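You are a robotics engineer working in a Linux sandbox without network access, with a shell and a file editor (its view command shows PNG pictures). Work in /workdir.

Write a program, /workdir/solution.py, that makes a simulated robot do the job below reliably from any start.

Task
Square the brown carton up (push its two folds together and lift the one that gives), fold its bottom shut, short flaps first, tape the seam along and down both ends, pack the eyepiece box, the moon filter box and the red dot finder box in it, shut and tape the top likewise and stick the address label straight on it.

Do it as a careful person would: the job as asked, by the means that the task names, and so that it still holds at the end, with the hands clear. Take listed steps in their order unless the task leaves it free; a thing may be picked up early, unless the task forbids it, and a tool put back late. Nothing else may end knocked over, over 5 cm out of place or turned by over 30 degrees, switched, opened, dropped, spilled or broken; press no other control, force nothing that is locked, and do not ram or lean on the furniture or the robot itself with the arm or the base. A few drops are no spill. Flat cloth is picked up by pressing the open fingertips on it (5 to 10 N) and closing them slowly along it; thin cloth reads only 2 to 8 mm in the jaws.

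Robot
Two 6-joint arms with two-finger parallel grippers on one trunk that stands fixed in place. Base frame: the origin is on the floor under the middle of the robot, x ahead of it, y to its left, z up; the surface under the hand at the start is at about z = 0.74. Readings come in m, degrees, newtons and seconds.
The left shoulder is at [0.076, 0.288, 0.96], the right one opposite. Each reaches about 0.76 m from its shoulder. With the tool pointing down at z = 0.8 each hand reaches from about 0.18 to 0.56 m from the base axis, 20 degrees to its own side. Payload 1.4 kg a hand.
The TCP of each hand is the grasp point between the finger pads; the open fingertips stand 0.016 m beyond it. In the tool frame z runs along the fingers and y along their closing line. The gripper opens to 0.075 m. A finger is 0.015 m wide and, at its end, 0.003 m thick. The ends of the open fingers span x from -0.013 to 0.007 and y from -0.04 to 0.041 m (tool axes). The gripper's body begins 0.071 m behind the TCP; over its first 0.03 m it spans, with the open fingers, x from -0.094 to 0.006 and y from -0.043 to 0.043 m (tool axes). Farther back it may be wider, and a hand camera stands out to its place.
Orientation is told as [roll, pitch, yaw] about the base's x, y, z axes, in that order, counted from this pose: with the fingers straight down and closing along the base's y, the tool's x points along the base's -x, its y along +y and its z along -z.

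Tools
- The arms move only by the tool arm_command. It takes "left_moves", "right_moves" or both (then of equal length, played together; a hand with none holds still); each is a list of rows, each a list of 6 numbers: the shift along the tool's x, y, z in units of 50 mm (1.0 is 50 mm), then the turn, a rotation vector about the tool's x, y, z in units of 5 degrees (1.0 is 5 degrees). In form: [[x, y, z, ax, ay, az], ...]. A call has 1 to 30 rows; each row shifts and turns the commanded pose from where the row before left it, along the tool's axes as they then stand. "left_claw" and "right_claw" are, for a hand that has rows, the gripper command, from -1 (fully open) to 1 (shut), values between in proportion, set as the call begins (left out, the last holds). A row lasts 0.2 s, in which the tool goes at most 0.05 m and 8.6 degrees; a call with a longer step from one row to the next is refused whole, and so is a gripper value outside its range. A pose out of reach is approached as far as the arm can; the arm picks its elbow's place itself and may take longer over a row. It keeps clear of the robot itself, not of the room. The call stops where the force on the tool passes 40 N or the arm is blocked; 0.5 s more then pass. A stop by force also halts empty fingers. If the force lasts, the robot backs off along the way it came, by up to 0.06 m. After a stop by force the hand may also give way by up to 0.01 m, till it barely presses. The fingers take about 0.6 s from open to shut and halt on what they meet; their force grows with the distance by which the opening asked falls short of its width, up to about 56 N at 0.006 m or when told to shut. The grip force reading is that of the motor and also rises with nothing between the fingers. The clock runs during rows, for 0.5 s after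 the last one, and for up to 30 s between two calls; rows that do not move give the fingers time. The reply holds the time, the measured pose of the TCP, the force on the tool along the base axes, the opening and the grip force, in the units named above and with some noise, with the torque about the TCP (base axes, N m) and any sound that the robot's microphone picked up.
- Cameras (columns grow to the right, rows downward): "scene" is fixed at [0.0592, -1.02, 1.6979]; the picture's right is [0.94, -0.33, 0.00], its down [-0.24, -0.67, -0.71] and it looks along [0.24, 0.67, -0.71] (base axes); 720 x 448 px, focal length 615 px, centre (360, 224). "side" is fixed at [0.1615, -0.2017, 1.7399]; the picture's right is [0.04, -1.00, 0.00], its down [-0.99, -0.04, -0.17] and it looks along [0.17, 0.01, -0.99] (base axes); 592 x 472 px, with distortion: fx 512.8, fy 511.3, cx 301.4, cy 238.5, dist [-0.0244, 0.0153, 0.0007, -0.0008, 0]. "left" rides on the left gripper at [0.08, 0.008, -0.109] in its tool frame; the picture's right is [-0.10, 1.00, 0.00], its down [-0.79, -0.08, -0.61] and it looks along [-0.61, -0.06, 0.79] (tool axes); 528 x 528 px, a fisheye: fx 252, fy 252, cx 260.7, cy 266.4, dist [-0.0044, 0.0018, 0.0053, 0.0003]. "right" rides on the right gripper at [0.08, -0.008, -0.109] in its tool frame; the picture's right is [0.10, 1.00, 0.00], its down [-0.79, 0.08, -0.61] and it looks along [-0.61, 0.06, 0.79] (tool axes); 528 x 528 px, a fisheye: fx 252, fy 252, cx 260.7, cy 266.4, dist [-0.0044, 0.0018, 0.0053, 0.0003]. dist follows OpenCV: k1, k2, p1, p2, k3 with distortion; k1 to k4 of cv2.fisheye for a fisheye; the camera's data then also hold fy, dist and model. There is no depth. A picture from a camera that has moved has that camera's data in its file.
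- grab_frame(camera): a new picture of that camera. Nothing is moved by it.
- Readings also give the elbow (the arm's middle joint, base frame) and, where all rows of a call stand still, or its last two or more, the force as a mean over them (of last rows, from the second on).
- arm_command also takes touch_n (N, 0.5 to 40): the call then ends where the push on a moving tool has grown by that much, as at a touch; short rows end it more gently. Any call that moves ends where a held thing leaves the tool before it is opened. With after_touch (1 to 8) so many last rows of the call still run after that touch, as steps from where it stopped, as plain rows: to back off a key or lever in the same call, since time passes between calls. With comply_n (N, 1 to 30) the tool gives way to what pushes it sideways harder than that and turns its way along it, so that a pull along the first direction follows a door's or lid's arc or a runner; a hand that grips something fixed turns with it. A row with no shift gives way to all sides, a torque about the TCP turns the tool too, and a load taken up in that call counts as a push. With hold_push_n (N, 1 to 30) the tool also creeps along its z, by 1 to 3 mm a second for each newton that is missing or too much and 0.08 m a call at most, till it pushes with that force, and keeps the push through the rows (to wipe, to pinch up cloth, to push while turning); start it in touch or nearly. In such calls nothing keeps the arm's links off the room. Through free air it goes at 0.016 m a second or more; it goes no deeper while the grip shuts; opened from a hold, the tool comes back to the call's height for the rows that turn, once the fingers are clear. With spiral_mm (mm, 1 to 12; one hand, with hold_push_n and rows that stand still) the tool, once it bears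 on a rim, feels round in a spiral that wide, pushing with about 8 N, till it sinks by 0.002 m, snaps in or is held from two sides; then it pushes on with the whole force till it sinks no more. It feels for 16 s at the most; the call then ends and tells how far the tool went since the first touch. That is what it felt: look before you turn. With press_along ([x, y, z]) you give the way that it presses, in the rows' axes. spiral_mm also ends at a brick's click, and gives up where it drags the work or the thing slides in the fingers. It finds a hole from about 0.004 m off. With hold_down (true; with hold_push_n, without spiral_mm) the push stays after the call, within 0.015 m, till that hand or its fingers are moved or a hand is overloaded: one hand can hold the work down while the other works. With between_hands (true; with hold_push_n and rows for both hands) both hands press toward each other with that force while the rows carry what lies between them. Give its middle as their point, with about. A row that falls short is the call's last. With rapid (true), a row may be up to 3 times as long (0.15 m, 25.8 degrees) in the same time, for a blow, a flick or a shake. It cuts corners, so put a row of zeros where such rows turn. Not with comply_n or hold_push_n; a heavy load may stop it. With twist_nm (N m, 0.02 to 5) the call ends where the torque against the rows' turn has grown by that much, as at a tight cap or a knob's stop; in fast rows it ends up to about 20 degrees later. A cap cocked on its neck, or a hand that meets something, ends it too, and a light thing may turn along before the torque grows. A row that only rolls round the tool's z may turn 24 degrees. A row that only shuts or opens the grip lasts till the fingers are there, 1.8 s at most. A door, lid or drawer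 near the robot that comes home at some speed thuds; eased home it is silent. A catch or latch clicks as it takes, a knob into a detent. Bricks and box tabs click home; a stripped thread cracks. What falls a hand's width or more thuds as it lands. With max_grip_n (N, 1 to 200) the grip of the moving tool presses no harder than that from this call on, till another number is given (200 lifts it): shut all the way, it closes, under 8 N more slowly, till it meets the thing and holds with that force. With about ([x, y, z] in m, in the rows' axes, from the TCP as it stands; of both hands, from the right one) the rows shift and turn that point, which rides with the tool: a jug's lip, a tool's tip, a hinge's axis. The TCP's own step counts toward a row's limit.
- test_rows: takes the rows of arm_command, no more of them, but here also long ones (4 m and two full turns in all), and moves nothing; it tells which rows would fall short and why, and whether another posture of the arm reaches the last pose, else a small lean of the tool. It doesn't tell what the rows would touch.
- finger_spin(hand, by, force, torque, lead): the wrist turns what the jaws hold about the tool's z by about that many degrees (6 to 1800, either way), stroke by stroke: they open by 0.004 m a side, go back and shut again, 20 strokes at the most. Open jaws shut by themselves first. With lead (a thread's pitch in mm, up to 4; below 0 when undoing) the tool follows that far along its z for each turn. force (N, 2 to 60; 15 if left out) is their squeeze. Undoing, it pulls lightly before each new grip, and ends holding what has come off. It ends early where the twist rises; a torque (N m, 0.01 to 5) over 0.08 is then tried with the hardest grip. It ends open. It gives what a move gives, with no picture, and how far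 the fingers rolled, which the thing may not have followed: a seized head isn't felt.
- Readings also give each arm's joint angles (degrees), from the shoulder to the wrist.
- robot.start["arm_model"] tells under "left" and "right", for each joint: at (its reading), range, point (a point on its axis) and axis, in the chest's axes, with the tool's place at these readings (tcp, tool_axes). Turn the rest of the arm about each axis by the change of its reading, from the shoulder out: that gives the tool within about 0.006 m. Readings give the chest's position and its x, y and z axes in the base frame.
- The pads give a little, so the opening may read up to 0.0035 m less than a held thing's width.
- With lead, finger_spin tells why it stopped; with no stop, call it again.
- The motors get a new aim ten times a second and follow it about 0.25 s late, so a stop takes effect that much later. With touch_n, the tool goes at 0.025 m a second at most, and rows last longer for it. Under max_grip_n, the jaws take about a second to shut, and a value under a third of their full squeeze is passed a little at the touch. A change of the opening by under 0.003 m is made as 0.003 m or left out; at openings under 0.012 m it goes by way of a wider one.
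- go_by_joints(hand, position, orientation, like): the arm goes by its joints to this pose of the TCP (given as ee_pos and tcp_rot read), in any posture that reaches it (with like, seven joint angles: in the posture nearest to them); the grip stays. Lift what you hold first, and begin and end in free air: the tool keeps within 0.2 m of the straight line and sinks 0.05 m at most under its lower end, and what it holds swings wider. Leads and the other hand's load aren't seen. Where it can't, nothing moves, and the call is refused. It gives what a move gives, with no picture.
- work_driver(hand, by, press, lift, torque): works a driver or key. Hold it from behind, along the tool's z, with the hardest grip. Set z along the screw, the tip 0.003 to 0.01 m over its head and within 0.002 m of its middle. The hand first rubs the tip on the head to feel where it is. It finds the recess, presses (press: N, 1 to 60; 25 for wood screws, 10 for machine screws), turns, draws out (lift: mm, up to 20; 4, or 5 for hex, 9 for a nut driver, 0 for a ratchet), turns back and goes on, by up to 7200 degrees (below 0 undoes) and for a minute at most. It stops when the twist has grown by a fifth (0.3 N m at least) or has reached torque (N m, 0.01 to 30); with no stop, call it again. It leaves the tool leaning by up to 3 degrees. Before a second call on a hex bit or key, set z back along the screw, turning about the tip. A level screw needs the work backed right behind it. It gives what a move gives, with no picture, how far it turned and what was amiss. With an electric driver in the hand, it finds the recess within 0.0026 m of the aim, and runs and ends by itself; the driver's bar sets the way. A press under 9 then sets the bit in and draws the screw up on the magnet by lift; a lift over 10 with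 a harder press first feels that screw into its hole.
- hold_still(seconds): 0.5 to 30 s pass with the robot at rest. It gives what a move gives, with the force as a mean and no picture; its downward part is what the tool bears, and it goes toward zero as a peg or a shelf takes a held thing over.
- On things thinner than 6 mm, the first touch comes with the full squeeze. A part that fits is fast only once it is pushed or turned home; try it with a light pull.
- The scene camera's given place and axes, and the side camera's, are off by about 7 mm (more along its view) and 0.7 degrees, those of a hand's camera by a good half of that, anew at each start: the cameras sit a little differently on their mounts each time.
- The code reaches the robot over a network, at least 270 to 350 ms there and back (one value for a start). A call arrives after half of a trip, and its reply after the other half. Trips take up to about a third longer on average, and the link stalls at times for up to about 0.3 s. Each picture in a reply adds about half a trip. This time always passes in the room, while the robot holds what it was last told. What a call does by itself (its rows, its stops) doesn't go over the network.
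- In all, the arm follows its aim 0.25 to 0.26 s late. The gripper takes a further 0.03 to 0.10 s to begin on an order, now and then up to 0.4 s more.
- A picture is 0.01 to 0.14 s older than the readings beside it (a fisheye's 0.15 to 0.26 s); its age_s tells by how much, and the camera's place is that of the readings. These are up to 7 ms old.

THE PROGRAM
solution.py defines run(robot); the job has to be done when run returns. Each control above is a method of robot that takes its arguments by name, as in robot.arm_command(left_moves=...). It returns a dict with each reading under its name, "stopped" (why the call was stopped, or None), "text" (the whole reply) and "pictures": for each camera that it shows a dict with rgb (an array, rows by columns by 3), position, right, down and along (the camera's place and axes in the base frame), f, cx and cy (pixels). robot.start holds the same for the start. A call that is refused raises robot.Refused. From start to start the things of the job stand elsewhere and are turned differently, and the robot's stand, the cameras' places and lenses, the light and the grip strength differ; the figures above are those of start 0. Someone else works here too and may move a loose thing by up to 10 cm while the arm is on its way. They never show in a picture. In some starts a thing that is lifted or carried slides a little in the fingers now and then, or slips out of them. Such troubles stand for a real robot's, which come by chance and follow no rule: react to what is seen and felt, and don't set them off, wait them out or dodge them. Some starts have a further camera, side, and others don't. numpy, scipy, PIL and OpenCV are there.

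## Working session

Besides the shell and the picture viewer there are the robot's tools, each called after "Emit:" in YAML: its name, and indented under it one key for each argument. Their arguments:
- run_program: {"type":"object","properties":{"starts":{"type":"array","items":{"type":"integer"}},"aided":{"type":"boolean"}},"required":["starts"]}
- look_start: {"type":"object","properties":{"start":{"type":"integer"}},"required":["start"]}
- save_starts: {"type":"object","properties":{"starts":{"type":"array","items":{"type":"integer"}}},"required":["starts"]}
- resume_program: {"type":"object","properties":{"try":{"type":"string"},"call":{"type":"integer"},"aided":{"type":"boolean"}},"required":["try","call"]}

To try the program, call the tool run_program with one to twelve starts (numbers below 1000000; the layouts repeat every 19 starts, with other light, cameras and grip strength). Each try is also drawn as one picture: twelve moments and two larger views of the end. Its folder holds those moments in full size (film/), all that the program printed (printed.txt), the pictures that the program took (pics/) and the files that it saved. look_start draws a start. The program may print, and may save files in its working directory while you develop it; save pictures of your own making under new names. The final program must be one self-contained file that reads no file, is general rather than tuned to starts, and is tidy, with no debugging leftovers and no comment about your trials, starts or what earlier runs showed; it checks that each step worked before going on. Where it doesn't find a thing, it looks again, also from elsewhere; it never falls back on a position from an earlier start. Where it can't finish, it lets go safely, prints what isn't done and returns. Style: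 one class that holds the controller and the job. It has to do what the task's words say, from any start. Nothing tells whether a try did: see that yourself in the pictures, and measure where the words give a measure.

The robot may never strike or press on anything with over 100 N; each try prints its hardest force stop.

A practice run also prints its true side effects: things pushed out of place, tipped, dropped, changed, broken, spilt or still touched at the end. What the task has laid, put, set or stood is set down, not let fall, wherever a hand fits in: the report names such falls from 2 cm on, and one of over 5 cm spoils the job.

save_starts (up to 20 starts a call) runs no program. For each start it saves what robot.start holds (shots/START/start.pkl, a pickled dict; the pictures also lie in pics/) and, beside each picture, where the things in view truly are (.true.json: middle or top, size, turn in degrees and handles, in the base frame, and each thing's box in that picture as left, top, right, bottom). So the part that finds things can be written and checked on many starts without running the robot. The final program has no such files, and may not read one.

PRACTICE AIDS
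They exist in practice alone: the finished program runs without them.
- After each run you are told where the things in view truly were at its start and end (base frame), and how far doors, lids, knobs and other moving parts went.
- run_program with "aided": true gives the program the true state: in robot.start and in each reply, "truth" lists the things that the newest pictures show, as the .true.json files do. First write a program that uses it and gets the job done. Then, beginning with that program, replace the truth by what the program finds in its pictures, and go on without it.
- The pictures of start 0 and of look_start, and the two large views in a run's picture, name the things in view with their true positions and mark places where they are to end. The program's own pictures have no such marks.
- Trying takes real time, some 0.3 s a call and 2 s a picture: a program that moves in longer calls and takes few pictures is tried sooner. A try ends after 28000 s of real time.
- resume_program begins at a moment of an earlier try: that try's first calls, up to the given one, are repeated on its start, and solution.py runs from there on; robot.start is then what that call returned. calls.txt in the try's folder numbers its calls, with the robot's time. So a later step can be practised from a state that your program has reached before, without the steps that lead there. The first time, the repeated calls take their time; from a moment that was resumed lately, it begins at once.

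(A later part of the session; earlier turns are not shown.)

```bash
cd /workdir && cat src/g_job.py
```

```text
    # ------------------------------------------------------------ choosing places

    def room(self, thing, *but):
        """The gap between the thing and the nearest other one, the table apart."""
        return distance(thing.points, self.boxes("table", *but)).min()

    def inside_edge(self, thing, along, across):
        """How far the given extent of the thing, along and across its yaw, stays from the table's front edge."""
        return thing.centre[0] - abs(along * cos(thing.yaw)) - abs(across * sin(thing.yaw)) - self.things["table"].centre[0]

    @staticmethod
    def rated(options, rate, most):
        """Of (cost, option) pairs, the one that costs least once what rate gives for its option is added."""
        best = (np.inf, None)
        for count, (cost, option) in enumerate(sorted(options, key=lambda pair: pair[0])):
            if cost > best[0] - 0.5 or count >= most * (1 if best[0] < cost + 8 else 4):
                break
            best = min(best, (cost + rate(option), option), key=lambda pair: pair[0])
        return best

    def cheapest(self, options, rate, most=25):
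        best = self.rated(options, rate, most)[1]
        if best is None:
            raise Unfinished("there is no place where the hands can get at the work")
        return best

    def best_way(self, ways, but=("carton",), beside=False):
        """The cheapest of several lists of reaches, planned."""
        return self.cheapest([(0, way) for way in ways], lambda way: self.plan(*way, but=but, beside=beside))

    def flat_places(self):
        """Places for the flat carton, each after how far it would have to be drawn."""
        for x, y, yaw in itertools.product(np.arange(0.33, 0.53, 0.02), np.arange(-0.3, -0.08, 0.015), (-100, -90, -80)):
            there = self.carton.changed([0, 1, 3], (x, y, yaw))
            if self.inside_edge(there, 0.18, 0.05) > 0.02:
                yield (norm(there.centre - self.carton.centre) + abs(yaw - self.carton.yaw) * 0.002) / 0.05, there

    def squaring_cost(self, carton):
        """What it costs to square the flat carton up at its place, and then to take it by a flap."""
        lack, boxes = max(0.02 - min(self.room(lying(carton, corner), "carton") for corner in (2, 25)), 0), self.boxes("carton")
        if lack > 0.018:
            return np.inf
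        squared = lying(carton.changed(0, carton.centre[0] - 0.008), 88)
        taking = min(plan([pinching(self.hands[LEFT], [flaps_at(squared, [NEAR], -bend)], NEAR, 0)], boxes) for bend in (0, 9))
        return plan(squaring(self.hands, carton), boxes) + (lack / 0.008) ** 2 - 4 + np.clip(taking / 2 - 3, 0, 10)

    def stations(self, height):
        """Places for the upright carton where it can be shut and taped, each after how likely that is to be hard."""
        for x, y, yaw in itertools.product(np.arange(0.32, 0.57, 0.02), np.arange(-0.225, -0.02, 0.015), range(121, 142, 4)):
            carton = Thing(carton_parts, (x, y, height), yaw, shape=[90] + [0] * 8)
            aside = y + 0.145 - 0.008 * (yaw - 130) + 0.25 * (x - 0.4) - 0.4 * (STANDING - height)
            inside, room = self.inside_edge(carton, 0.11, 0.08), self.room(carton, "carton")
            if abs(aside) < 0.07 and inside > -0.035 and room > 0.01:
                lack = np.hypot(max(0.06 - room, 0), max(0.005 - inside, 0))
                yield (lack / 0.02) ** 2 + (aside / 0.03) ** 2 + ((x - 0.41) / 0.06) ** 2 + ((yaw - 129) / 8) ** 2, carton

    def station(self, height):
        key = round(height, 2)
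        if key not in self.best_stations:
            self.best_stations[key] = self.cheapest(self.stations(height), self.shutting_cost, 15)
        return self.best_stations[key]

    # ------------------------------------------------------------ squaring the carton and standing it up

    def drag(self, target):
        reaches = dragging(self.hands, self.carton, target)
        self.begin(*self.best_way([reaches]))
        self.carry_on(reaches, 1, 3)
        self.carry_on(reaches, 3, speed=STEADY)
        self.track(target)

    def push_folds(self, slant):
        """Pushes the carton's two folds together and lifts the one that gives."""
        def span():
            return norm(self.where(lifter, lifter.steps[4]) - self.where(stop, stop.steps[4]))

        stop, lifter = reaches = self.best_way([squaring(self.hands, self.carton, slant)])
        carton, along = self.carton, heading(self.carton.yaw)
        self.begin(*reaches)
        self.feel({reach: reach.steps[1] for reach in reaches})
        opened = self.carry_on(reaches, 2, 4) and span() > norm(np.subtract(*folds(carton))) - 0.8 * OVERLAP
        if opened:
            for reach in reaches:
                reach.bias += along * dot(self.where(reach, reach.steps[4]) - reach.steps[4].point, along)
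            self.carry_on(reaches, 4, 8, 0.06, rest=3)
            before = span()
            opened = self.carry_on(reaches, 8, 12, 0.07) and (0.012 if carton.state[CORNER] < 30 else -0.02) < before - span() < 0.05
        if opened:
            self.carry_on(reaches, 12, None, 0.08, rest=3)
            self.withdraw({LEFT: 0.005 * Z, RIGHT: 0.15 * along})
            carton = carton.changed(slice(2), (carton.centre + self.where(stop, stop.steps[4]) - folds(carton)[0])[:2])
        else:
            self.follow({reach: [reach.steps[4]._replace(force=ZERO)] for reach in reaches}, 0.07)
        self.withdraw({LEFT: 0.02 * Z - 0.02 * along, RIGHT: 0.02 * Z + 0.02 * along})
        self.track(*(lying(carton, corner) for corner in np.arange(2, 68, 5)[::-1 if opened else 1]))

    def overbend(self):
        """Takes the walls so far past square that they spring back to about square."""
        reaches = self.best_way([overbending(self.hands, self.carton)])
        self.begin(*reaches)
        self.carry_on(reaches, 1, 3)
        self.carry_on(reaches, 3, 7, 0.06)
        self.carry_on(reaches, 7, 10, 0.12)
        self.call("hold_still", seconds=8 if self.carton.state[CORNER] > 70 else 3)
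        self.carry_on(reaches, 10, speed=STEADY)
        self.track(*(lying(self.carton, corner) for corner in range(88, 30, -5)))

    def make_room(self):
        """Draws the flat carton to where its folds are good to get at, and first moves the gun away if it is too near."""
        cost, target = self.rated(self.flat_places(), self.squaring_cost, 250)
        if cost > 6 and not self.gun_home and distance((target or self.carton).points, self.things["gun"].boxes).min() < 0.07:
            self.find("gun", RIGHT)
            self.move_gun(self.gun_aside())
            self.track(self.carton)
            target = None
        target = target or self.cheapest(self.flat_places(), self.squaring_cost, 250)
        for _ in range(3):
            if self.squaring_cost(self.carton) < self.squaring_cost(target) + 4:
                return
            self.drag(target)

    def square(self):
        for slant in (-7, -11, -3):
            if self.carton.state[CORNER] < 15:
                self.make_room()
            if self.carton.state[CORNER] < 52:
                self.push_folds(slant)
            if 52 <= self.carton.state[CORNER] < 81:
                self.overbend()
            if self.carton.state[CORNER] >= 81:
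                return
        if self.carton.state[CORNER] < 76:
            raise Unfinished("the carton could not be squared")

    def swing(self, cartons, pivot, gain=0.0):
        """Carries the carton, between two fingertips, through these poses and lets go."""
        def span():
            return norm(np.subtract(*(self.where(reach, reach.steps[1]) for reach in reaches)))

        reaches = self.best_way([squeezing(self.hands, cartons, pivot, follow) for follow in (1, 0.7, 0.4)])
        self.begin(*reaches)
        self.settle({reach: reach.steps[0] for reach in reaches})
        self.carry_on(reaches, 1, 3)
        self.feel({reach: reach.steps[2] for reach in reaches})
        held = span()
        for index in range(3, len(cartons) + 2):
            if not self.carry_on(reaches, index, index + 1, 0.07, gain=gain) or span() < held - 0.025:
                break
        self.follow({reach: [reach.steps[index]._replace(force=ZERO)] for reach in reaches})
        self.withdraw({reach.hand.name: -0.03 * reach.steps[index].way for reach in reaches})

    def shutting_cost(self, carton):
        """What it costs to tape the seam and, where they still stand, to fold the flaps that are hard to get at."""
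        boxes, flaps = self.boxes("carton"), carton.state[FLAPS:]
        cost = sum(plan(way, boxes) for way in taping(self.hands, carton))
        for flap, folded in ((FAR, ENDS), (RIGHT_END, [LEFT_END])):
            if cost < np.inf and flaps[flap] < FOLDED:
                before = flaps_at(carton, folded, 90 if flap == FAR else 55)
                cost += min(plan(folding(self.hands, before, name, flap), boxes) for name in HANDS)
        if cost < np.inf and flaps[RIGHT_END] < 80:
            cost += plan(overfolding(self.hands, flaps_at(carton, ENDS, 55)), boxes)
        return cost

    def shift(self, target):
        """Shifts the upright carton as far towards the target as the hands can take it in one go."""
        def poses(share):
            return [between(self.carton, target, part) for part in np.linspace(0, share, 4)]

        share = self.cheapest([(12 * (1 - share), share) for share in (1, 0.7, 0.5, 0.3)], lambda share: min(
            plan(squeezing(self.hands, poses(share), ZERO, follow), self.boxes("carton")) for follow in (1, 0.4)))
        cartons = poses(share)
        across = cartons[-1].axes[:, 1]
        self.swing(cartons + cartons[-1:], ZERO, 0.7 * np.outer(across, across))
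        self.track(cartons[-1])

    def bring_to_station(self):
        for worse in (4, 4, 7, 12, FEASIBLE):
            if (cost := self.shutting_cost(self.carton)) < 8:
                return
            station = self.carton.changed(slice(4), self.station(self.carton.centre[2]).state[:4])
            if cost < self.shutting_cost(station) + worse:
                return
            self.shift(station)
        raise Unfinished("the carton could not be brought to where it can be shut and taped")

    def raisings(self, start, end):
        """Ways to take the lying carton by its upper long flap and to stand it up, each after what it costs."""
        swept = [box for carton in raising(start, end, 0) for box in carton.boxes]
        return [((bend / 7) ** 2, [pinching(self.hands[name], raising(start, end, bend), NEAR, aside), waiting(self.hands[OTHER[name]], swept)])
                for bend, aside, name in itertools.product((0, 5, 9, 14), (0, -0.05, 0.05), HANDS)]

    def raising_cost(self, end, start):
        return min(plan(way, self.boxes("carton")) + cost for cost, way in self.raisings(start, end)[::6])

    def bring_within_reach(self, end):
        """Shifts the lying carton if it is much easier to stand up from elsewhere."""
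        if (cost := self.raising_cost(end, self.carton)) > 12:
            places = []
            for x, y, yaw in itertools.product(*[np.arange(-0.06, 0.07, 0.02)] * 2, (0, -12, 12)):
                there = self.carton.changed(slice(4), self.carton.state[:4] + (x, y, 0, yaw))
                if self.inside_edge(there, 0.105, 0.126) > 0 and self.room(there, "carton") > 0.012:
                    places.append(((np.hypot(x, y) / 0.04) ** 2 + (yaw / 15) ** 2, there))
            less, there = self.rated(places, partial(self.raising_cost, end), 20)
            if less < cost - 5:
                with contextlib.suppress(Unfinished):
                    self.shift(there)

    def stand_up(self, choose_place):
        """Stands the lying carton at a place with the end up that faces the robot."""
        if not self.lies():
            return
        station = choose_place()
        end = self.carton.changed(slice(6), station.state[:6]).changed(3, station.yaw - 180)
        self.bring_within_reach(end)
        start = self.carton
        holder, idle = self.cheapest(self.raisings(start, end), lambda way: self.plan(*way, but=["carton"]))
        self.begin(holder, idle)
        self.settle({holder: holder.steps[0]})
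        self.settle({holder: holder.steps[1]})
        self.grip(holder.hand.set(0), 35)
        try:
            self.carry_on([holder], 2, -2, STEADY)
            self.close_in({holder: holder.steps[-2]})
        finally:
            self.grip(holder.hand)
        self.carry_on([holder], -1, speed=STEADY)
        self.track(end.changed(3, station.yaw), scans=() if end.state[FLAPS + 4] else [(CORNER, range(70, 111, 3))], instead=start)
        if self.lies():
            raise Unfinished("the carton did not stand up")

    def lies(self):
        return self.carton.state[5] == 90

    def lay_down(self):
        """Lays the carton, which stands on its top flaps, on a long wall with those flaps towards the robot."""
        if self.lies():
            return
        standing, station = self.carton, self.packing_place()
        start = Thing(carton_parts, self.carton.centre, self.carton.yaw - 180, 0, 180, [90] + [0] * 4 + [90] * 4)
        boxes, options = self.boxes("carton"), []
        pivot, upright = vec(0, 0.035, -0.02), start.changed(slice(6), station.state[:6] - 180 * np.eye(6)[3])
        for x, y, yaw in itertools.product(np.arange(0.46, 0.59, 0.015), np.arange(-0.24, -0.03, 0.02), (-90, -80, -70, -60)):
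            end = start.changed(slice(6), (x, y, GROUND + WIDTH / 2, yaw, 0, 90))
            if self.inside_edge(end, 0.105, 0.126) > 0.01:
                options.append((((x - 0.48) / 0.03) ** 2 + ((y - start.centre[1]) / 0.07) ** 2 + ((yaw + 75) / 20) ** 2, end))

        def rate(end):
            poses = laying(start, end)
            lack = max(0.03 - min(self.room(pose, "carton") for pose in poses[1::2]), 0)
            cost = (lack / 0.008) ** 2 + (plan(squeezing(self.hands, poses, pivot, 0.7), boxes) if lack < 0.022 else np.inf)
            return cost + self.raising_cost(upright, end) if cost < FEASIBLE else np.inf

        end = self.rated(options, rate, 30)[1]
        if end:
            self.swing(laying(start, end), pivot)
            self.track(end, instead=standing)
        else:
            self.shift(self.station(STANDING))
        if not self.lies():
            raise Unfinished("the carton does not lie yet")

    # ------------------------------------------------------------ flaps

    def bend(self, ways, seconds):
        """Takes the fingertips round with their flaps, harder where those lag, and after some seconds back again."""
        reaches = self.best_way(ways)
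        folds = [reach for reach in reaches if isinstance(reach, Fold)]
        self.begin(*reaches)
        self.settle({reach: reach.steps[1] for reach in reaches})
        angles, goal, wall = [np.mean([fold.start for fold in folds])], folds[0].goal, self.carton.boxes[folds[0].flap].axes
        lead = angles[0] - 8
        for fold in folds:
            fold.effort = 0.0
< truncated lines 275-484 >
    def gun_rest(self):
        """A place near the gun's own where it lies turned so that it can be taken for taping."""
        home, options = self.gun_home or self.things["gun"], []
        for x, y, yaw in itertools.product(np.arange(-0.09, 0.03, 0.02), np.arange(-0.02, 0.09, 0.02), range(35, 76, 10)):
            gun = home.changed([0, 1, 3], (*(home.centre[:2] + (x, y)), yaw))
            if self.inside_edge(gun, 0, 0) > 0.06:
                options.append(((max(0.12 - self.room(gun, "gun"), 0) / 0.03) ** 2 + (np.hypot(x, y - 0.02) / 0.05) ** 2, gun))
        boxes = self.boxes("gun")
        return self.cheapest(options, lambda gun: sum(plan(self.gun_ways([gun], grip), boxes) for grip in (TURNING_GRIP, TAPING_GRIP)), 60)

    def gun_aside(self):
        """A place for the gun farther from the middle of the table."""
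        gun = self.things["gun"]
        places = [gun.changed(slice(4), gun.state[:4] + (x, y, 0, yaw))
                  for x, y, yaw in itertools.product((0, -0.02, 0.02), (-0.09, -0.07, -0.05), (0, 15, -15))]
        return self.cheapest([(max(0.09 + there.centre[1] - gun.centre[1], 0) / 0.01, there) for there in places
                              if self.inside_edge(there, 0, 0) > 0.1],
                             lambda there: plan(self.gun_ways([gun, there], TURNING_GRIP), self.boxes("gun")))

    def gun_ways(self, guns, grip):
        return [taking(self.hands[RIGHT].set(GUN_OPENING), guns, grip)]

    def take_gun(self, grip, *targets):
        self.take("gun", RIGHT, self.gun_ways([self.things["gun"], *targets], grip), HANDLE, GUN_WEIGHT)
        self.gun_home = self.gun_home or self.load.origin

    def move_gun(self, target):
        self.take_gun(TURNING_GRIP, target)
        self.put(target)
        self.find("gun", RIGHT)

    def return_gun(self):
        if self.gun_home:
            self.find("gun", RIGHT)
            self.move_gun(self.gun_home)
            gun = self.things["gun"]
            if norm(gun.centre - self.gun_home.centre) > 0.025 or abs(wrapped(gun.yaw - self.gun_home.yaw)) > 15:
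                raise Unfinished("the gun is not back in its place")

    def line_up(self, *guns):
        """Looks along the seam at the gun and makes up for how far its roller is to one side. Says whether it sits as it was taken."""
        arm, held, holding, across = self.arm(RIGHT), self.held(RIGHT), self.hands[RIGHT], heading(self.carton.yaw + 90)
        roller, spread = held.centre + held.axes @ ROLLER, vec(0.012, 0.012, 0.008, 3, 3, 3)
        gun = Thing(partial(placed, held.boxes, -roller, np.eye(3)), roller)
        self.face(roller + 0.04 * Z, {LEFT: heading(self.carton.yaw) + 0.8 * Z}, 0.2)
        self.hands[RIGHT] = holding.set(holding.width)
        sight = self.glance([LEFT])
        self.hands[RIGHT] = holding
        carton = sight.locate([self.carton], (0.014, 0.014, 0), others=gun.boxes)[0]
        gun = sight.locate([gun], (0.03, 0.03, 0), spread, carton.boxes)[0]
        (carton, gun), scores = sight.fit([carton, gun], [ON_TABLE, spread], reaches=(3, 2, 2))
        error = (gun.centre - carton.centre) @ carton.axes[:, 1] - (roller - self.carton.centre) @ across
        if min(scores) > 0.33:
            for reach in guns:
                reach.at = (roller + error * across - arm.tcp) @ arm.axes
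        return scores[1] > 0.33 and abs(error) < 0.028

    def roll(self, gun, steps, speed=GENTLE, rest=0):
        """Rolls the gun through the steps and steers it back onto the seam after each."""
        across = heading(self.carton.yaw + 90)
        for step in steps:
            self.follow({gun: [step]}, speed, 0.7 * np.outer(across, across), rest)

    def roll_onto_top(self, gun, below, above, on):
        """Feels for the wall at the step below its edge, and rolls round that edge, higher each time it catches."""
        seam = heading(self.carton.yaw)
        self.roll(gun, [below], 0.07)
        start = self.where(gun, below)
        gun.bias = gun.bias + seam * dot(start - below.point, seam)
        for lift in range(4):
            self.follow({gun: [above._replace(point=above.point + lift * (0.005 * Z + 0.004 * seam))]}, 0.03)
            if dot(self.where(gun, above) - start, seam) > 0.011:
                self.roll(gun, [on._replace(point=on.point + lift * 0.004 * seam)])
                if dot(self.where(gun, on) - start, seam) > 0.014:
                    return
        raise Unfinished("the gun's roller caught on an edge")

    def roll_off_top(self, gun, edge):
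        """Rolls on till the roller drops off the top, and takes its last place there for the edge."""
        seam, top = heading(self.carton.yaw), self.where(gun, edge)
        for shift in np.arange(-0.016, 0.05, 0.011):
            self.roll(gun, [edge._replace(point=edge.point + shift * seam)])
            if self.where(gun, edge)[2] < top[2] - 0.008:
                miss = top + PLY * Z - edge.point
                gun.bias = gun.bias + seam * dot(miss, seam) + Z * miss[2]
                return
            top = self.where(gun, edge)
        raise Unfinished("the gun's roller did not get off the top")

    def hold_down(self, reach, step):
        """Brings a fingertip straight down on the step's place, and only then presses."""
        self.close_in({reach: lifted(step, 0.02)}, STEADY, 0.004)
        self.follow({reach: [lifted(step, 0, 0.1), step]}, STEADY)

    def lay_tape(self):
        (gun, astride), (onward, beside) = stages = taping(self.hands, self.carton)
        for reaches in stages:
            self.plan(*reaches, but=["carton"])
        seam = heading(self.carton.yaw)
        self.begin(gun, astride)
        self.settle({gun: gun.steps[0]})
        if not self.line_up(gun, onward) and not self.failed:
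            raise Unfinished("the gun has turned in the fingers")
        self.begin(astride)
        self.settle({gun: gun.steps[1], astride: astride.steps[0]}, STEADY)
        self.carry_on([astride], 1, 2, 0.06)
        self.hands[LEFT] = astride.hand.set(0.046)
        if not self.carry_on([astride], 2):
            raise Unfinished("the flaps could not be pressed shut")
        self.carton, self.sounds, free = flaps_at(self.carton, range(4), 90), "", gun.bias
        self.roll(gun, gun.steps[2:3], rest=3)
        self.roll(gun, gun.steps[3:5])
        if "rip" not in self.sounds:
            raise Unfinished("no tape was heard to run off on the first end")
        self.roll_onto_top(gun, *gun.steps[5:8])
        self.roll(gun, gun.steps[8:])
        if norm(self.where(gun, gun.steps[-1]) - gun.steps[-1].point) > 0.04:
            raise Unfinished("the tape did not get onto the top")
        self.follow({astride: astride.steps[::-1]}, 0.12)
        self.line_up(onward)
        self.begin(beside)
        onward.bias = gun.bias + seam * dot(free - gun.bias, seam)
        self.roll(onward, onward.steps[1:4], 0.07)
        wide, close = beside.steps[4::2]
        self.hold_down(beside, wide)
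        self.roll_off_top(onward, onward.steps[4])
        self.roll(onward, onward.steps[5:6])
        self.follow({beside: [lifted(wide, 0), lifted(wide, 0.02)]}, 0.12)
        self.hold_down(beside, close)
        self.roll(onward, onward.steps[6:8])
        self.carry_on([onward], 8, 10)
        self.carry_on([onward], 10, speed=STEADY)
        self.follow({beside: [lifted(close, 0), lifted(close, 0.02), beside.steps[0]]}, 0.12)

    def taped(self):
        """Whether the tape shows along the seam and down the end where it was cut."""
        shut = flaps_at(self.carton, range(4), 90)
        sight = self.track(shut, scans=[(FLAPS + flap, range(90, 39, -10)) for flap in (FAR, NEAR)],
                           sides={**SIDES, LEFT: heading(shut.yaw) + 0.7 * Z}, away=0.25)
        spots = [(along, LID, Z) for along in np.linspace(-0.09, 0.09, 7)]
        spots += [(LENGTH / 2 + PLY, LID - down, X) for down in (0.015, 0.025, 0.035)]
        for along, up, normal in spots:
            points = self.carton.centre + vec(*[(along, across, up) for across in (-0.011, 0.011, -0.046, 0.046)]) @ self.carton.axes.T
            if sight.redder(points[:2], points[2:], self.carton.axes @ normal) < 0.2:
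                return False
        self.carton = flaps_at(self.carton, range(4), 90)
        return True

    def tape(self):
        if self.carton.state[FLAPS + FAR] > 75 and self.taped():
            return
        self.fold((FAR, NEAR), FOLDED, 2)
        self.bring_to_station()
        self.find("gun", RIGHT)
        if plan(self.gun_ways([self.things["gun"]], TAPING_GRIP), self.boxes("gun")) > 8:
            self.move_gun(self.gun_rest())
        self.take_gun(TAPING_GRIP)
        self.lay_tape()
        self.put(self.load.origin)
        if not self.taped():
            raise Unfinished("the tape does not run all the way")

    # ------------------------------------------------------------ labelling

    def label_place(self, aside):
        """The label on the top, along the seam and mostly on one flap."""
        return Thing(solid, self.carton.centre + self.carton.axes @ vec(0, aside, LID + LABEL[2]), self.carton.yaw + 90, shape=LABEL, colour="white")

    def label_way(self):
        """The best grip on the label and the best side of the seam for it."""
        def rate(option):
            return (plan([peeling(self.hands[LEFT], self.things["feeder"], option[0])], self.boxes("feeder"))
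                    + plan([labelling(self.hands[LEFT], self.label_place(option[1]), option[0])], self.boxes()))

        return self.cheapest([((azimuth / 25) ** 2, (label_grip(azimuth, flip), aside))
                              for azimuth in range(-60, 46, 15) for flip in (0, 180) for aside in (0.024, -0.024)], rate, 32)

    def shows_label(self, label, sight):
        spots = label.centre + vec(*itertools.product((-0.025, 0, 0.025), (-0.01, 0.015, 0.04), [0.001])) @ label.axes.T
        return sight.share(spots, "white", self.boxes("feeder", "carton")) > 0.3

    def peel_label(self, grip):
        feeder = self.things["feeder"]
        peeler, = self.best_way([[peeling(self.hands[LEFT], feeder, grip)]], ["feeder"], beside=True)
        self.begin(peeler)
        self.aim_at("feeder", peeler)
        self.settle({peeler: peeler.steps[1]})
        label = Thing(solid, ZERO, shape=LABEL, colour="white")
        self.grip(peeler.hand.set(0, in_tool(label, PINCH - TIP * grip[:, 2], grip)))
        self.load = Load("label", LEFT, self.held(LEFT), 0.02)
        self.carry_on([peeler], 2)

    def held(self, hand):
        """The thing in the hand, where it is now."""
        arm, held = self.arm(hand), self.hands[hand].held
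        return held.posed(arm.tcp + arm.axes @ held.centre, arm.axes @ held.axes)

    def press(self, label, places):
        """Presses on the label at these places along it, and stays on the last."""
        presser, = self.best_way([[pressing(self.hands[RIGHT], label, places, 8)]], beside=True)
        self.begin(presser)
        self.carry_on([presser], 1, -1)

    def hover_label(self, goal, grip):
        layer, = self.best_way([[labelling(self.hands[LEFT], goal, grip)]], ())
        layer.hand = self.hands[LEFT]
        self.begin(layer)
        return layer

    def stick_label(self):
        self.park(RIGHT)
        self.find("feeder", LEFT)
        grip, aside = self.label_way()
        self.peel_label(grip)
        self.hover_label(self.label_place(aside), grip)
        if self.shows_label(self.things["feeder"], self.track(self.carton, sides={RIGHT: SIDES[RIGHT]})):
            self.grip(self.hands[LEFT].set(0.02))
            self.load = None
            raise Unfinished("the label stayed on its feeder")
        goal = self.label_place(aside)
        layer = self.hover_label(goal, grip)
        self.close_in({layer: layer.steps[0]})
        layer.axes = turn(Z, wrapped(goal.yaw - self.held(LEFT).yaw, 180)) @ layer.axes
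        self.carry_on([layer], 1, 4)
        self.press(goal, (0.045, 0.026, 0.007))
        self.grip(layer.hand.set(0.014))
        layer.hand, self.load = self.hands[LEFT], None
        self.carry_on([layer], 4, 5)
        self.carry_on([layer], 5, speed=STEADY)
        self.withdraw({RIGHT: 0.02 * Z})
        self.park(LEFT)
        self.press(goal, (-0.012, -0.03, -0.047))
        self.withdraw({RIGHT: 0.04 * Z})

    def check_label(self):
        sight = self.track(self.carton)
        label, score = sight.locate([self.label_place(0)], (0.05, 0.05, 20))
        if score < 0.45 or abs(wrapped(label.yaw - self.carton.yaw - 90, 180)) > 5:
            raise Unfinished("the label is not straight on the carton")

    # ------------------------------------------------------------ the whole job

    def let_go(self):
        """Takes the hands off the work and puts a load back where it came from."""
        if not self.withdraw({name: 0.035 * Z - 0.02 * self.arm(name).axes[:, 2] for name in HANDS}):
            for name in HANDS:
                any(self.withdraw({name: shift}) for shift in (vec(0.01, 0, 0.04), vec(0.035, 0, 0.03), vec(-0.02, 0, 0.03)))
        if self.load:
            self.put(self.load.origin)

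    def steps(self):
        def shutting(end):
            return [(f"fold the short {end} flaps", self.fold_short_flaps), (f"fold the long {end} flaps", self.fold_long_flaps),
                    (f"tape the {end}", self.tape)]

        return [("find the things", self.survey), ("square the carton up", self.square),
                ("stand it bottom up", partial(self.stand_up, partial(self.station, STANDING))), *shutting("bottom"),
                ("lay it down", self.lay_down), ("stand it on its bottom", partial(self.stand_up, self.packing_place)),
                *((f"pack the {name}", partial(self.stow, name)) for name in STOWAGE),
                *shutting("top"), ("put the tape gun back", self.return_gun), ("stick the label on", self.stick_label),
                ("check the label", self.check_label), ("take the hands away", partial(self.park, *HANDS))]

    def do(self, words, step):
        """Tries a step till it works, a few times at most and each time in another way, and says whether it did."""
        self.failed = ()
        for attempt in range(7):
            try:
                self.begun = ()
                if attempt and "carton" in self.things:
                    self.track(self.carton)
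                step()
                return True
            except Unfinished as trouble:
                print(f"Trying to {words}: {trouble}.")
            self.failed += self.begun
            with contextlib.suppress(Unfinished):
                self.let_go()
        return False

    def run(self):
        steps = self.steps()
        while steps and self.do(*steps[0]):
            del steps[0]
        if steps:
            with contextlib.suppress(Unfinished):
                self.park(*HANDS)
            print("Not done: " + "; ".join(words for words, _ in steps) + ".")


def run(robot):
    Job(robot).run()
```

```bash
cd /workdir && sed -n 262,486p src/g_job.py
```

```text
    # ------------------------------------------------------------ flaps

    def bend(self, ways, seconds):
        """Takes the fingertips round with their flaps, harder where those lag, and after some seconds back again."""
        reaches = self.best_way(ways)
        folds = [reach for reach in reaches if isinstance(reach, Fold)]
        self.begin(*reaches)
        self.settle({reach: reach.steps[1] for reach in reaches})
        angles, goal, wall = [np.mean([fold.start for fold in folds])], folds[0].goal, self.carton.boxes[folds[0].flap].axes
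        lead = angles[0] - 8
        for fold in folds:
            fold.effort = 0.0
        while angles[-1] < goal - 4 and (len(angles) < 7 or angles[-1] > angles[-6] + 5):
            lead = min(lead + 16, angles[-1] + 16, goal)
            steps = {reach: reach.step(lead) for reach in reaches}
            if not self.follow({reach: [step] for reach, step in steps.items()}, 0.06):
                break
            tips = {reach: self.where(reach, step, FLEX) for reach, step in steps.items()}
            shift = sum(tips[reach] - reach.point for reach in reaches if reach not in folds) * np.ones(3) @ wall[:, 1] * wall[:, 1]
            angles.append(np.mean([fold.angle(tips[fold] - shift) for fold in folds]))
            for reach in reaches:
                miss = (reach.step(angles[-1]).point - tips[reach]) @ wall
                reach.bias = np.clip(reach.bias + wall @ (miss * (0.7, 0.5, 0.25)), -0.04, 0.04)
            for fold in folds:
                fold.effort = np.clip(fold.effort + 0.1 * (lead - angles[-1]), -1, 5)
        self.call("hold_still", seconds=seconds)
        for reach in reaches:
            reach.bias = ZERO
        back = np.linspace(angles[-1], 0.45 * angles[-1], 5)
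        self.follow({reach: [*(reach.step(angle, 0.003) for angle in back), reach.step(back[-1], 0.02, 0.02)] for reach in reaches}, STEADY)
        rest, flaps = np.interp(seconds, (0, 4, 10), (0.52, 0.6, 0.63)) * angles[-1], [fold.flap for fold in folds]
        likely = folds[0].sense * np.arange(rest + 5, min(angles[0], rest - 20) - 4, -4)
        self.track(flaps_at(self.carton, flaps, folds[0].sense * rest), scans=[(FLAPS + flap, likely) for flap in flaps])

    def grip(self, hand, force=200):
        """Opens or shuts a hand where it stands and returns the opening that it reaches."""
        self.hands[hand.name] = hand
        claw = 1 if hand.held else 1 - 2 * hand.width / OPEN
        self.call("arm_command", **{f"{hand.name}_moves": [[0] * 6] * 4, f"{hand.name}_claw": claw}, max_grip_n=force)
        return self.reading[f"{hand.name}_grip_width"]

    def fold(self, flaps, least, seconds):
        """Folds each of the flaps that is not yet at the least angle."""
        for flap in flaps:
            if self.carton.state[FLAPS + flap] < least:
                self.bend([folding(self.hands, self.carton, name, flap) for name in HANDS], seconds)
                self.check_flaps([flap], least)

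    def check_flaps(self, flaps, least):
        if min(self.carton.state[FLAPS + flap] for flap in flaps) < least:
            raise Unfinished("a flap sprang back")

    def fold_short_flaps(self):
        """The long flaps only get over the short ones if those rest level."""
        self.bring_to_station()
        flaps = self.carton.state[FLAPS:]
        if self.failed and min(flaps[LEFT_END], flaps[RIGHT_END]) < 15 and max(flaps[FAR], flaps[NEAR]) > -2:
            self.bend([spreading(self.hands, self.carton, pair) for pair in itertools.permutations((FAR, NEAR))], 1)
        self.fold(ENDS, 30, 0.5)
        for _ in range(2):
            self.bend([overfolding(self.hands, self.carton)], 9)
            if min(self.carton.state[FLAPS + flap] for flap in ENDS) > 86:
                return
        self.check_flaps(ENDS, 80)

    def fold_long_flaps(self):
        self.bring_to_station()
        self.fold((FAR, NEAR), FOLDED, 2)

    # ------------------------------------------------------------ taking things and putting them down

    def take(self, name, hand, ways, width, weight=0.0, force=200):
        """Takes a thing in the best of the given ways and lifts it."""
        self.park(OTHER[hand])
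        reach, = self.best_way([[way] for way in ways], [name], beside=True)
        self.begin(reach)
        thing = self.aim_at(name, reach)
        above, around = reach.steps[:2]
        self.follow({reach: [above, around._replace(point=around.point + 0.012 * Z)]}, STEADY)
        self.settle({reach: around})
        arm = self.arm(hand)
        if abs(self.grip(reach.hand.set(width, in_tool(thing, arm.tcp, arm.axes), weight), force) - width) > 0.007:
            self.grip(reach.hand)
            self.follow({reach: [above]}, STEADY)
            raise Unfinished(f"the fingers missed the {name}")
        self.load = Load(name, hand, self.things.pop(name), reach.hand.width)
        self.follow({reach: [above]}, 0.06)

    def set_down(self, reach, opening):
        """Lowers the load from the last step of the reach, which is just above its place, and lets go."""
        holding, last = reach.hand, reach.steps[-1]
        self.hands[holding.name] = holding.set(holding.width, holding.held)
        self.follow({reach: [last._replace(point=last.point - (HOVER + 0.006) * Z)]})
        self.grip(holding.set(opening))
        self.things[self.load.name], self.load = holding.held.posed(last.point - HOVER * Z, last.twist).changed([4, 5], 0), None
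        self.follow({reach: reach.steps[::-1]}, 0.12)

    def put(self, target):
        reach = placing(self.hands[self.load.hand], [raised(target, 0.06), raised(target, HOVER)])
        self.begin(reach)
        self.close_in({reach: reach.steps[0]})
        self.carry_on([reach], 1, speed=STEADY)
        self.set_down(reach, self.load.opening)

    def park(self, *names):
        self.begin(*self.best_way([[waiting(self.hands[name]) for name in names]], (), len(names) == 1))

    # ------------------------------------------------------------ packing

    def stowage(self, name):
        """The place for a box: beside the first one that was packed, or on top of it."""
        (along, *rest), offset = STOWAGE[name], self.packed[0][0] if self.packed else 0
        return along + np.clip(0.7 * offset, -0.005, 0.006), *rest

    def stowing_costs(self, name, carton):
        """What it costs to stow the box with each of the grips."""
        box, boxes, costs = Thing(solid, ZERO, shape=self.things[name].state[6:]), self.boxes(name, "carton") + carton.boxes, {}
        for grip in STOWING_GRIPS:
            holding = self.hands[LEFT].set(box.state[6] + 0.006, in_tool(box, *box_grip(box, *grip)))
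            costs[grip] = self.rated(stowing(holding, carton, *self.stowage(name)), lambda reach: plan([reach], boxes), 30)[0]
        return costs

    def box_ways(self, boxes, costs):
        """Ways to take a box, given in one or more poses, with each of the grips, whose further costs are given."""
        for (grip, cost), flip in itertools.product(costs.items(), (0, 180)):
            reach = taking(self.hands[LEFT].set(boxes[0].state[6] + 0.012), [box.changed(3, box.yaw + flip) for box in boxes],
                           box_grip(boxes[0], *grip))
            reach.dislike += cost
            yield reach

    def taking_cost(self, name, boxes, costs, carton):
        return min(plan([way], self.boxes(name, "carton") + carton.boxes) for way in self.box_ways(boxes, costs))

    def packing_place(self):
        """A place for the open carton where the left hand can reach its floor and, if possible, the goods beside it."""
        station, options = flaps_at(self.cheapest(self.stations(RESTING), lambda _: 0), range(4, 8), 90), []
        for x, y, yaw in itertools.product(np.arange(0.3, 0.53, 0.02), np.arange(-0.21, 0.02, 0.02), range(105, 156, 10)):
            carton = station.changed([0, 1, 3], (x, y, yaw))
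            beyond = max(np.hypot(x - 0.06, y - 0.3) - 0.49, 0)
            if beyond < 0.1 and self.inside_edge(carton, 0.11, 0.08) > -0.01 and (room := self.room(carton, "carton")) > 0.025:
                options.append(((beyond / 0.035) ** 2 + (max(0.08 - room, 0) / 0.02) ** 2 + (norm(carton.centre - station.centre) / 0.1) ** 2, carton))

        def rate(carton):
            total = plan(squeezing(self.hands, [carton], ZERO, 1), self.boxes("carton"))
            for name in GOODS:
                if total < np.inf:
                    costs = self.stowing_costs(name, carton)
                    total += min(self.taking_cost(name, [self.things[name]], costs, carton), min(costs.values()) + 9)
            return total

        return self.cheapest(options, rate)

    def restage(self, name, costs):
        """Moves a box to a free place on the table from which it can be taken for stowing."""
        box, options = self.things[name], []
        for x, y, yaw in itertools.product(np.arange(0.26, 0.5, 0.03), np.arange(0.1, 0.42, 0.03), range(-90, 91, 30)):
            there = box.changed(slice(4), (x, y, TABLE + box.state[8] / 2, box.yaw + yaw))
            if self.inside_edge(there, 0.02, 0.05) > 0.02 and self.room(there, name) > 0.03:
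                options.append(((norm(there.centre - box.centre) / 0.15) ** 2 + (yaw / 90) ** 2, there))
        leans = {(lean, box.state[7] / 2): (lean / 30) ** 2 for lean in range(-45, 31, 15)}
        there = self.cheapest(options, lambda there: self.taking_cost(name, [there], costs, self.carton)
                              + self.taking_cost(name, [box, there], leans, self.carton))
        self.take(name, LEFT, self.box_ways([box, there], leans), box.state[6], force=35)
        self.put(there)
        self.find(name, LEFT)

    def lay_flat(self, name):
        """Tips a box that has fallen on its side back onto its face."""
        box, size, ways = self.things[name], GOODS[name][0], []
        for way in (box.axes[:, 1], -box.axes[:, 1]):
            flat = box.changed([0, 1, 2, 6, 7, 8], (*(box.centre + 0.036 * way + (size[2] - box.state[8]) / 2 * Z), *size))
            ways.append((max(0.01 - self.room(raised(flat, BOARD[2]), name), 0) / 0.002, (tipping(self.hands[LEFT], box, way), flat)))
        self.park(RIGHT)
        reach, flat = self.cheapest(ways, lambda way: self.plan(way[0], but=[name], beside=True))
        self.begin(reach)
        self.settle({reach: reach.steps[1]})
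        self.carry_on([reach], 2)
        self.things[name] = flat
        self.find(name, LEFT)
        if self.things[name].state[8] > size[2]:
            raise Unfinished(f"the {name} stays on its side")

    def lower_in(self, name):
        if self.things[name].state[8] > GOODS[name][0][2]:
            self.lay_flat(name)
        width, costs = self.things[name].state[6], self.stowing_costs(name, self.carton)
        if self.taking_cost(name, [self.things[name]], costs, self.carton) > min(costs.values()) + 7:
            self.restage(name, costs)
        self.take(name, LEFT, self.box_ways([self.things[name]], costs), width, force=35)
        reach = self.cheapest(stowing(self.hands[LEFT], self.carton, *self.stowage(name)), lambda reach: self.plan(reach, beside=True), 30)
        self.begin(reach)
        self.aim_at("carton", reach)
        self.settle({reach: reach.steps[1]}, STEADY)
        self.carry_on([reach], 2, speed=0.06)
        if self.where(reach, reach.steps[2])[2] > reach.steps[2].point[2] + 0.025:
            self.follow({reach: reach.steps[1::-1]}, STEADY)
            raise Unfinished(f"the {name} caught on its way into the carton")
        self.set_down(reach, width + 0.006)

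    def stow(self, name):
        def place():
            return (self.things[name].centre - self.carton.centre) @ self.carton.axes

        def inside():
            return (abs(place()) < vec(LENGTH, WIDTH, HEIGHT) / 2).all()

        try:
            self.find(name, LEFT)
        except Unfinished:
            if not inside():  # A box that was set down inside and shows nowhere else lies in the shade of the walls.
                raise
        if not inside():
            self.lower_in(name)
            sight = self.track(self.carton, sides={LEFT: Z})
            box, score = sight.locate([raised(self.things[name], -0.008)], (0.035, 0.035, 30), (0.01, 0.01, 0.004, 5), self.carton.boxes)
            if score < 0.25:
                raise Unfinished(f"the {name} does not show in the carton")
            self.things[name] = box
        self.packed.append(place())
        del self.things[name]

    # ------------------------------------------------------------ taping

    def gun_rest(self):
```

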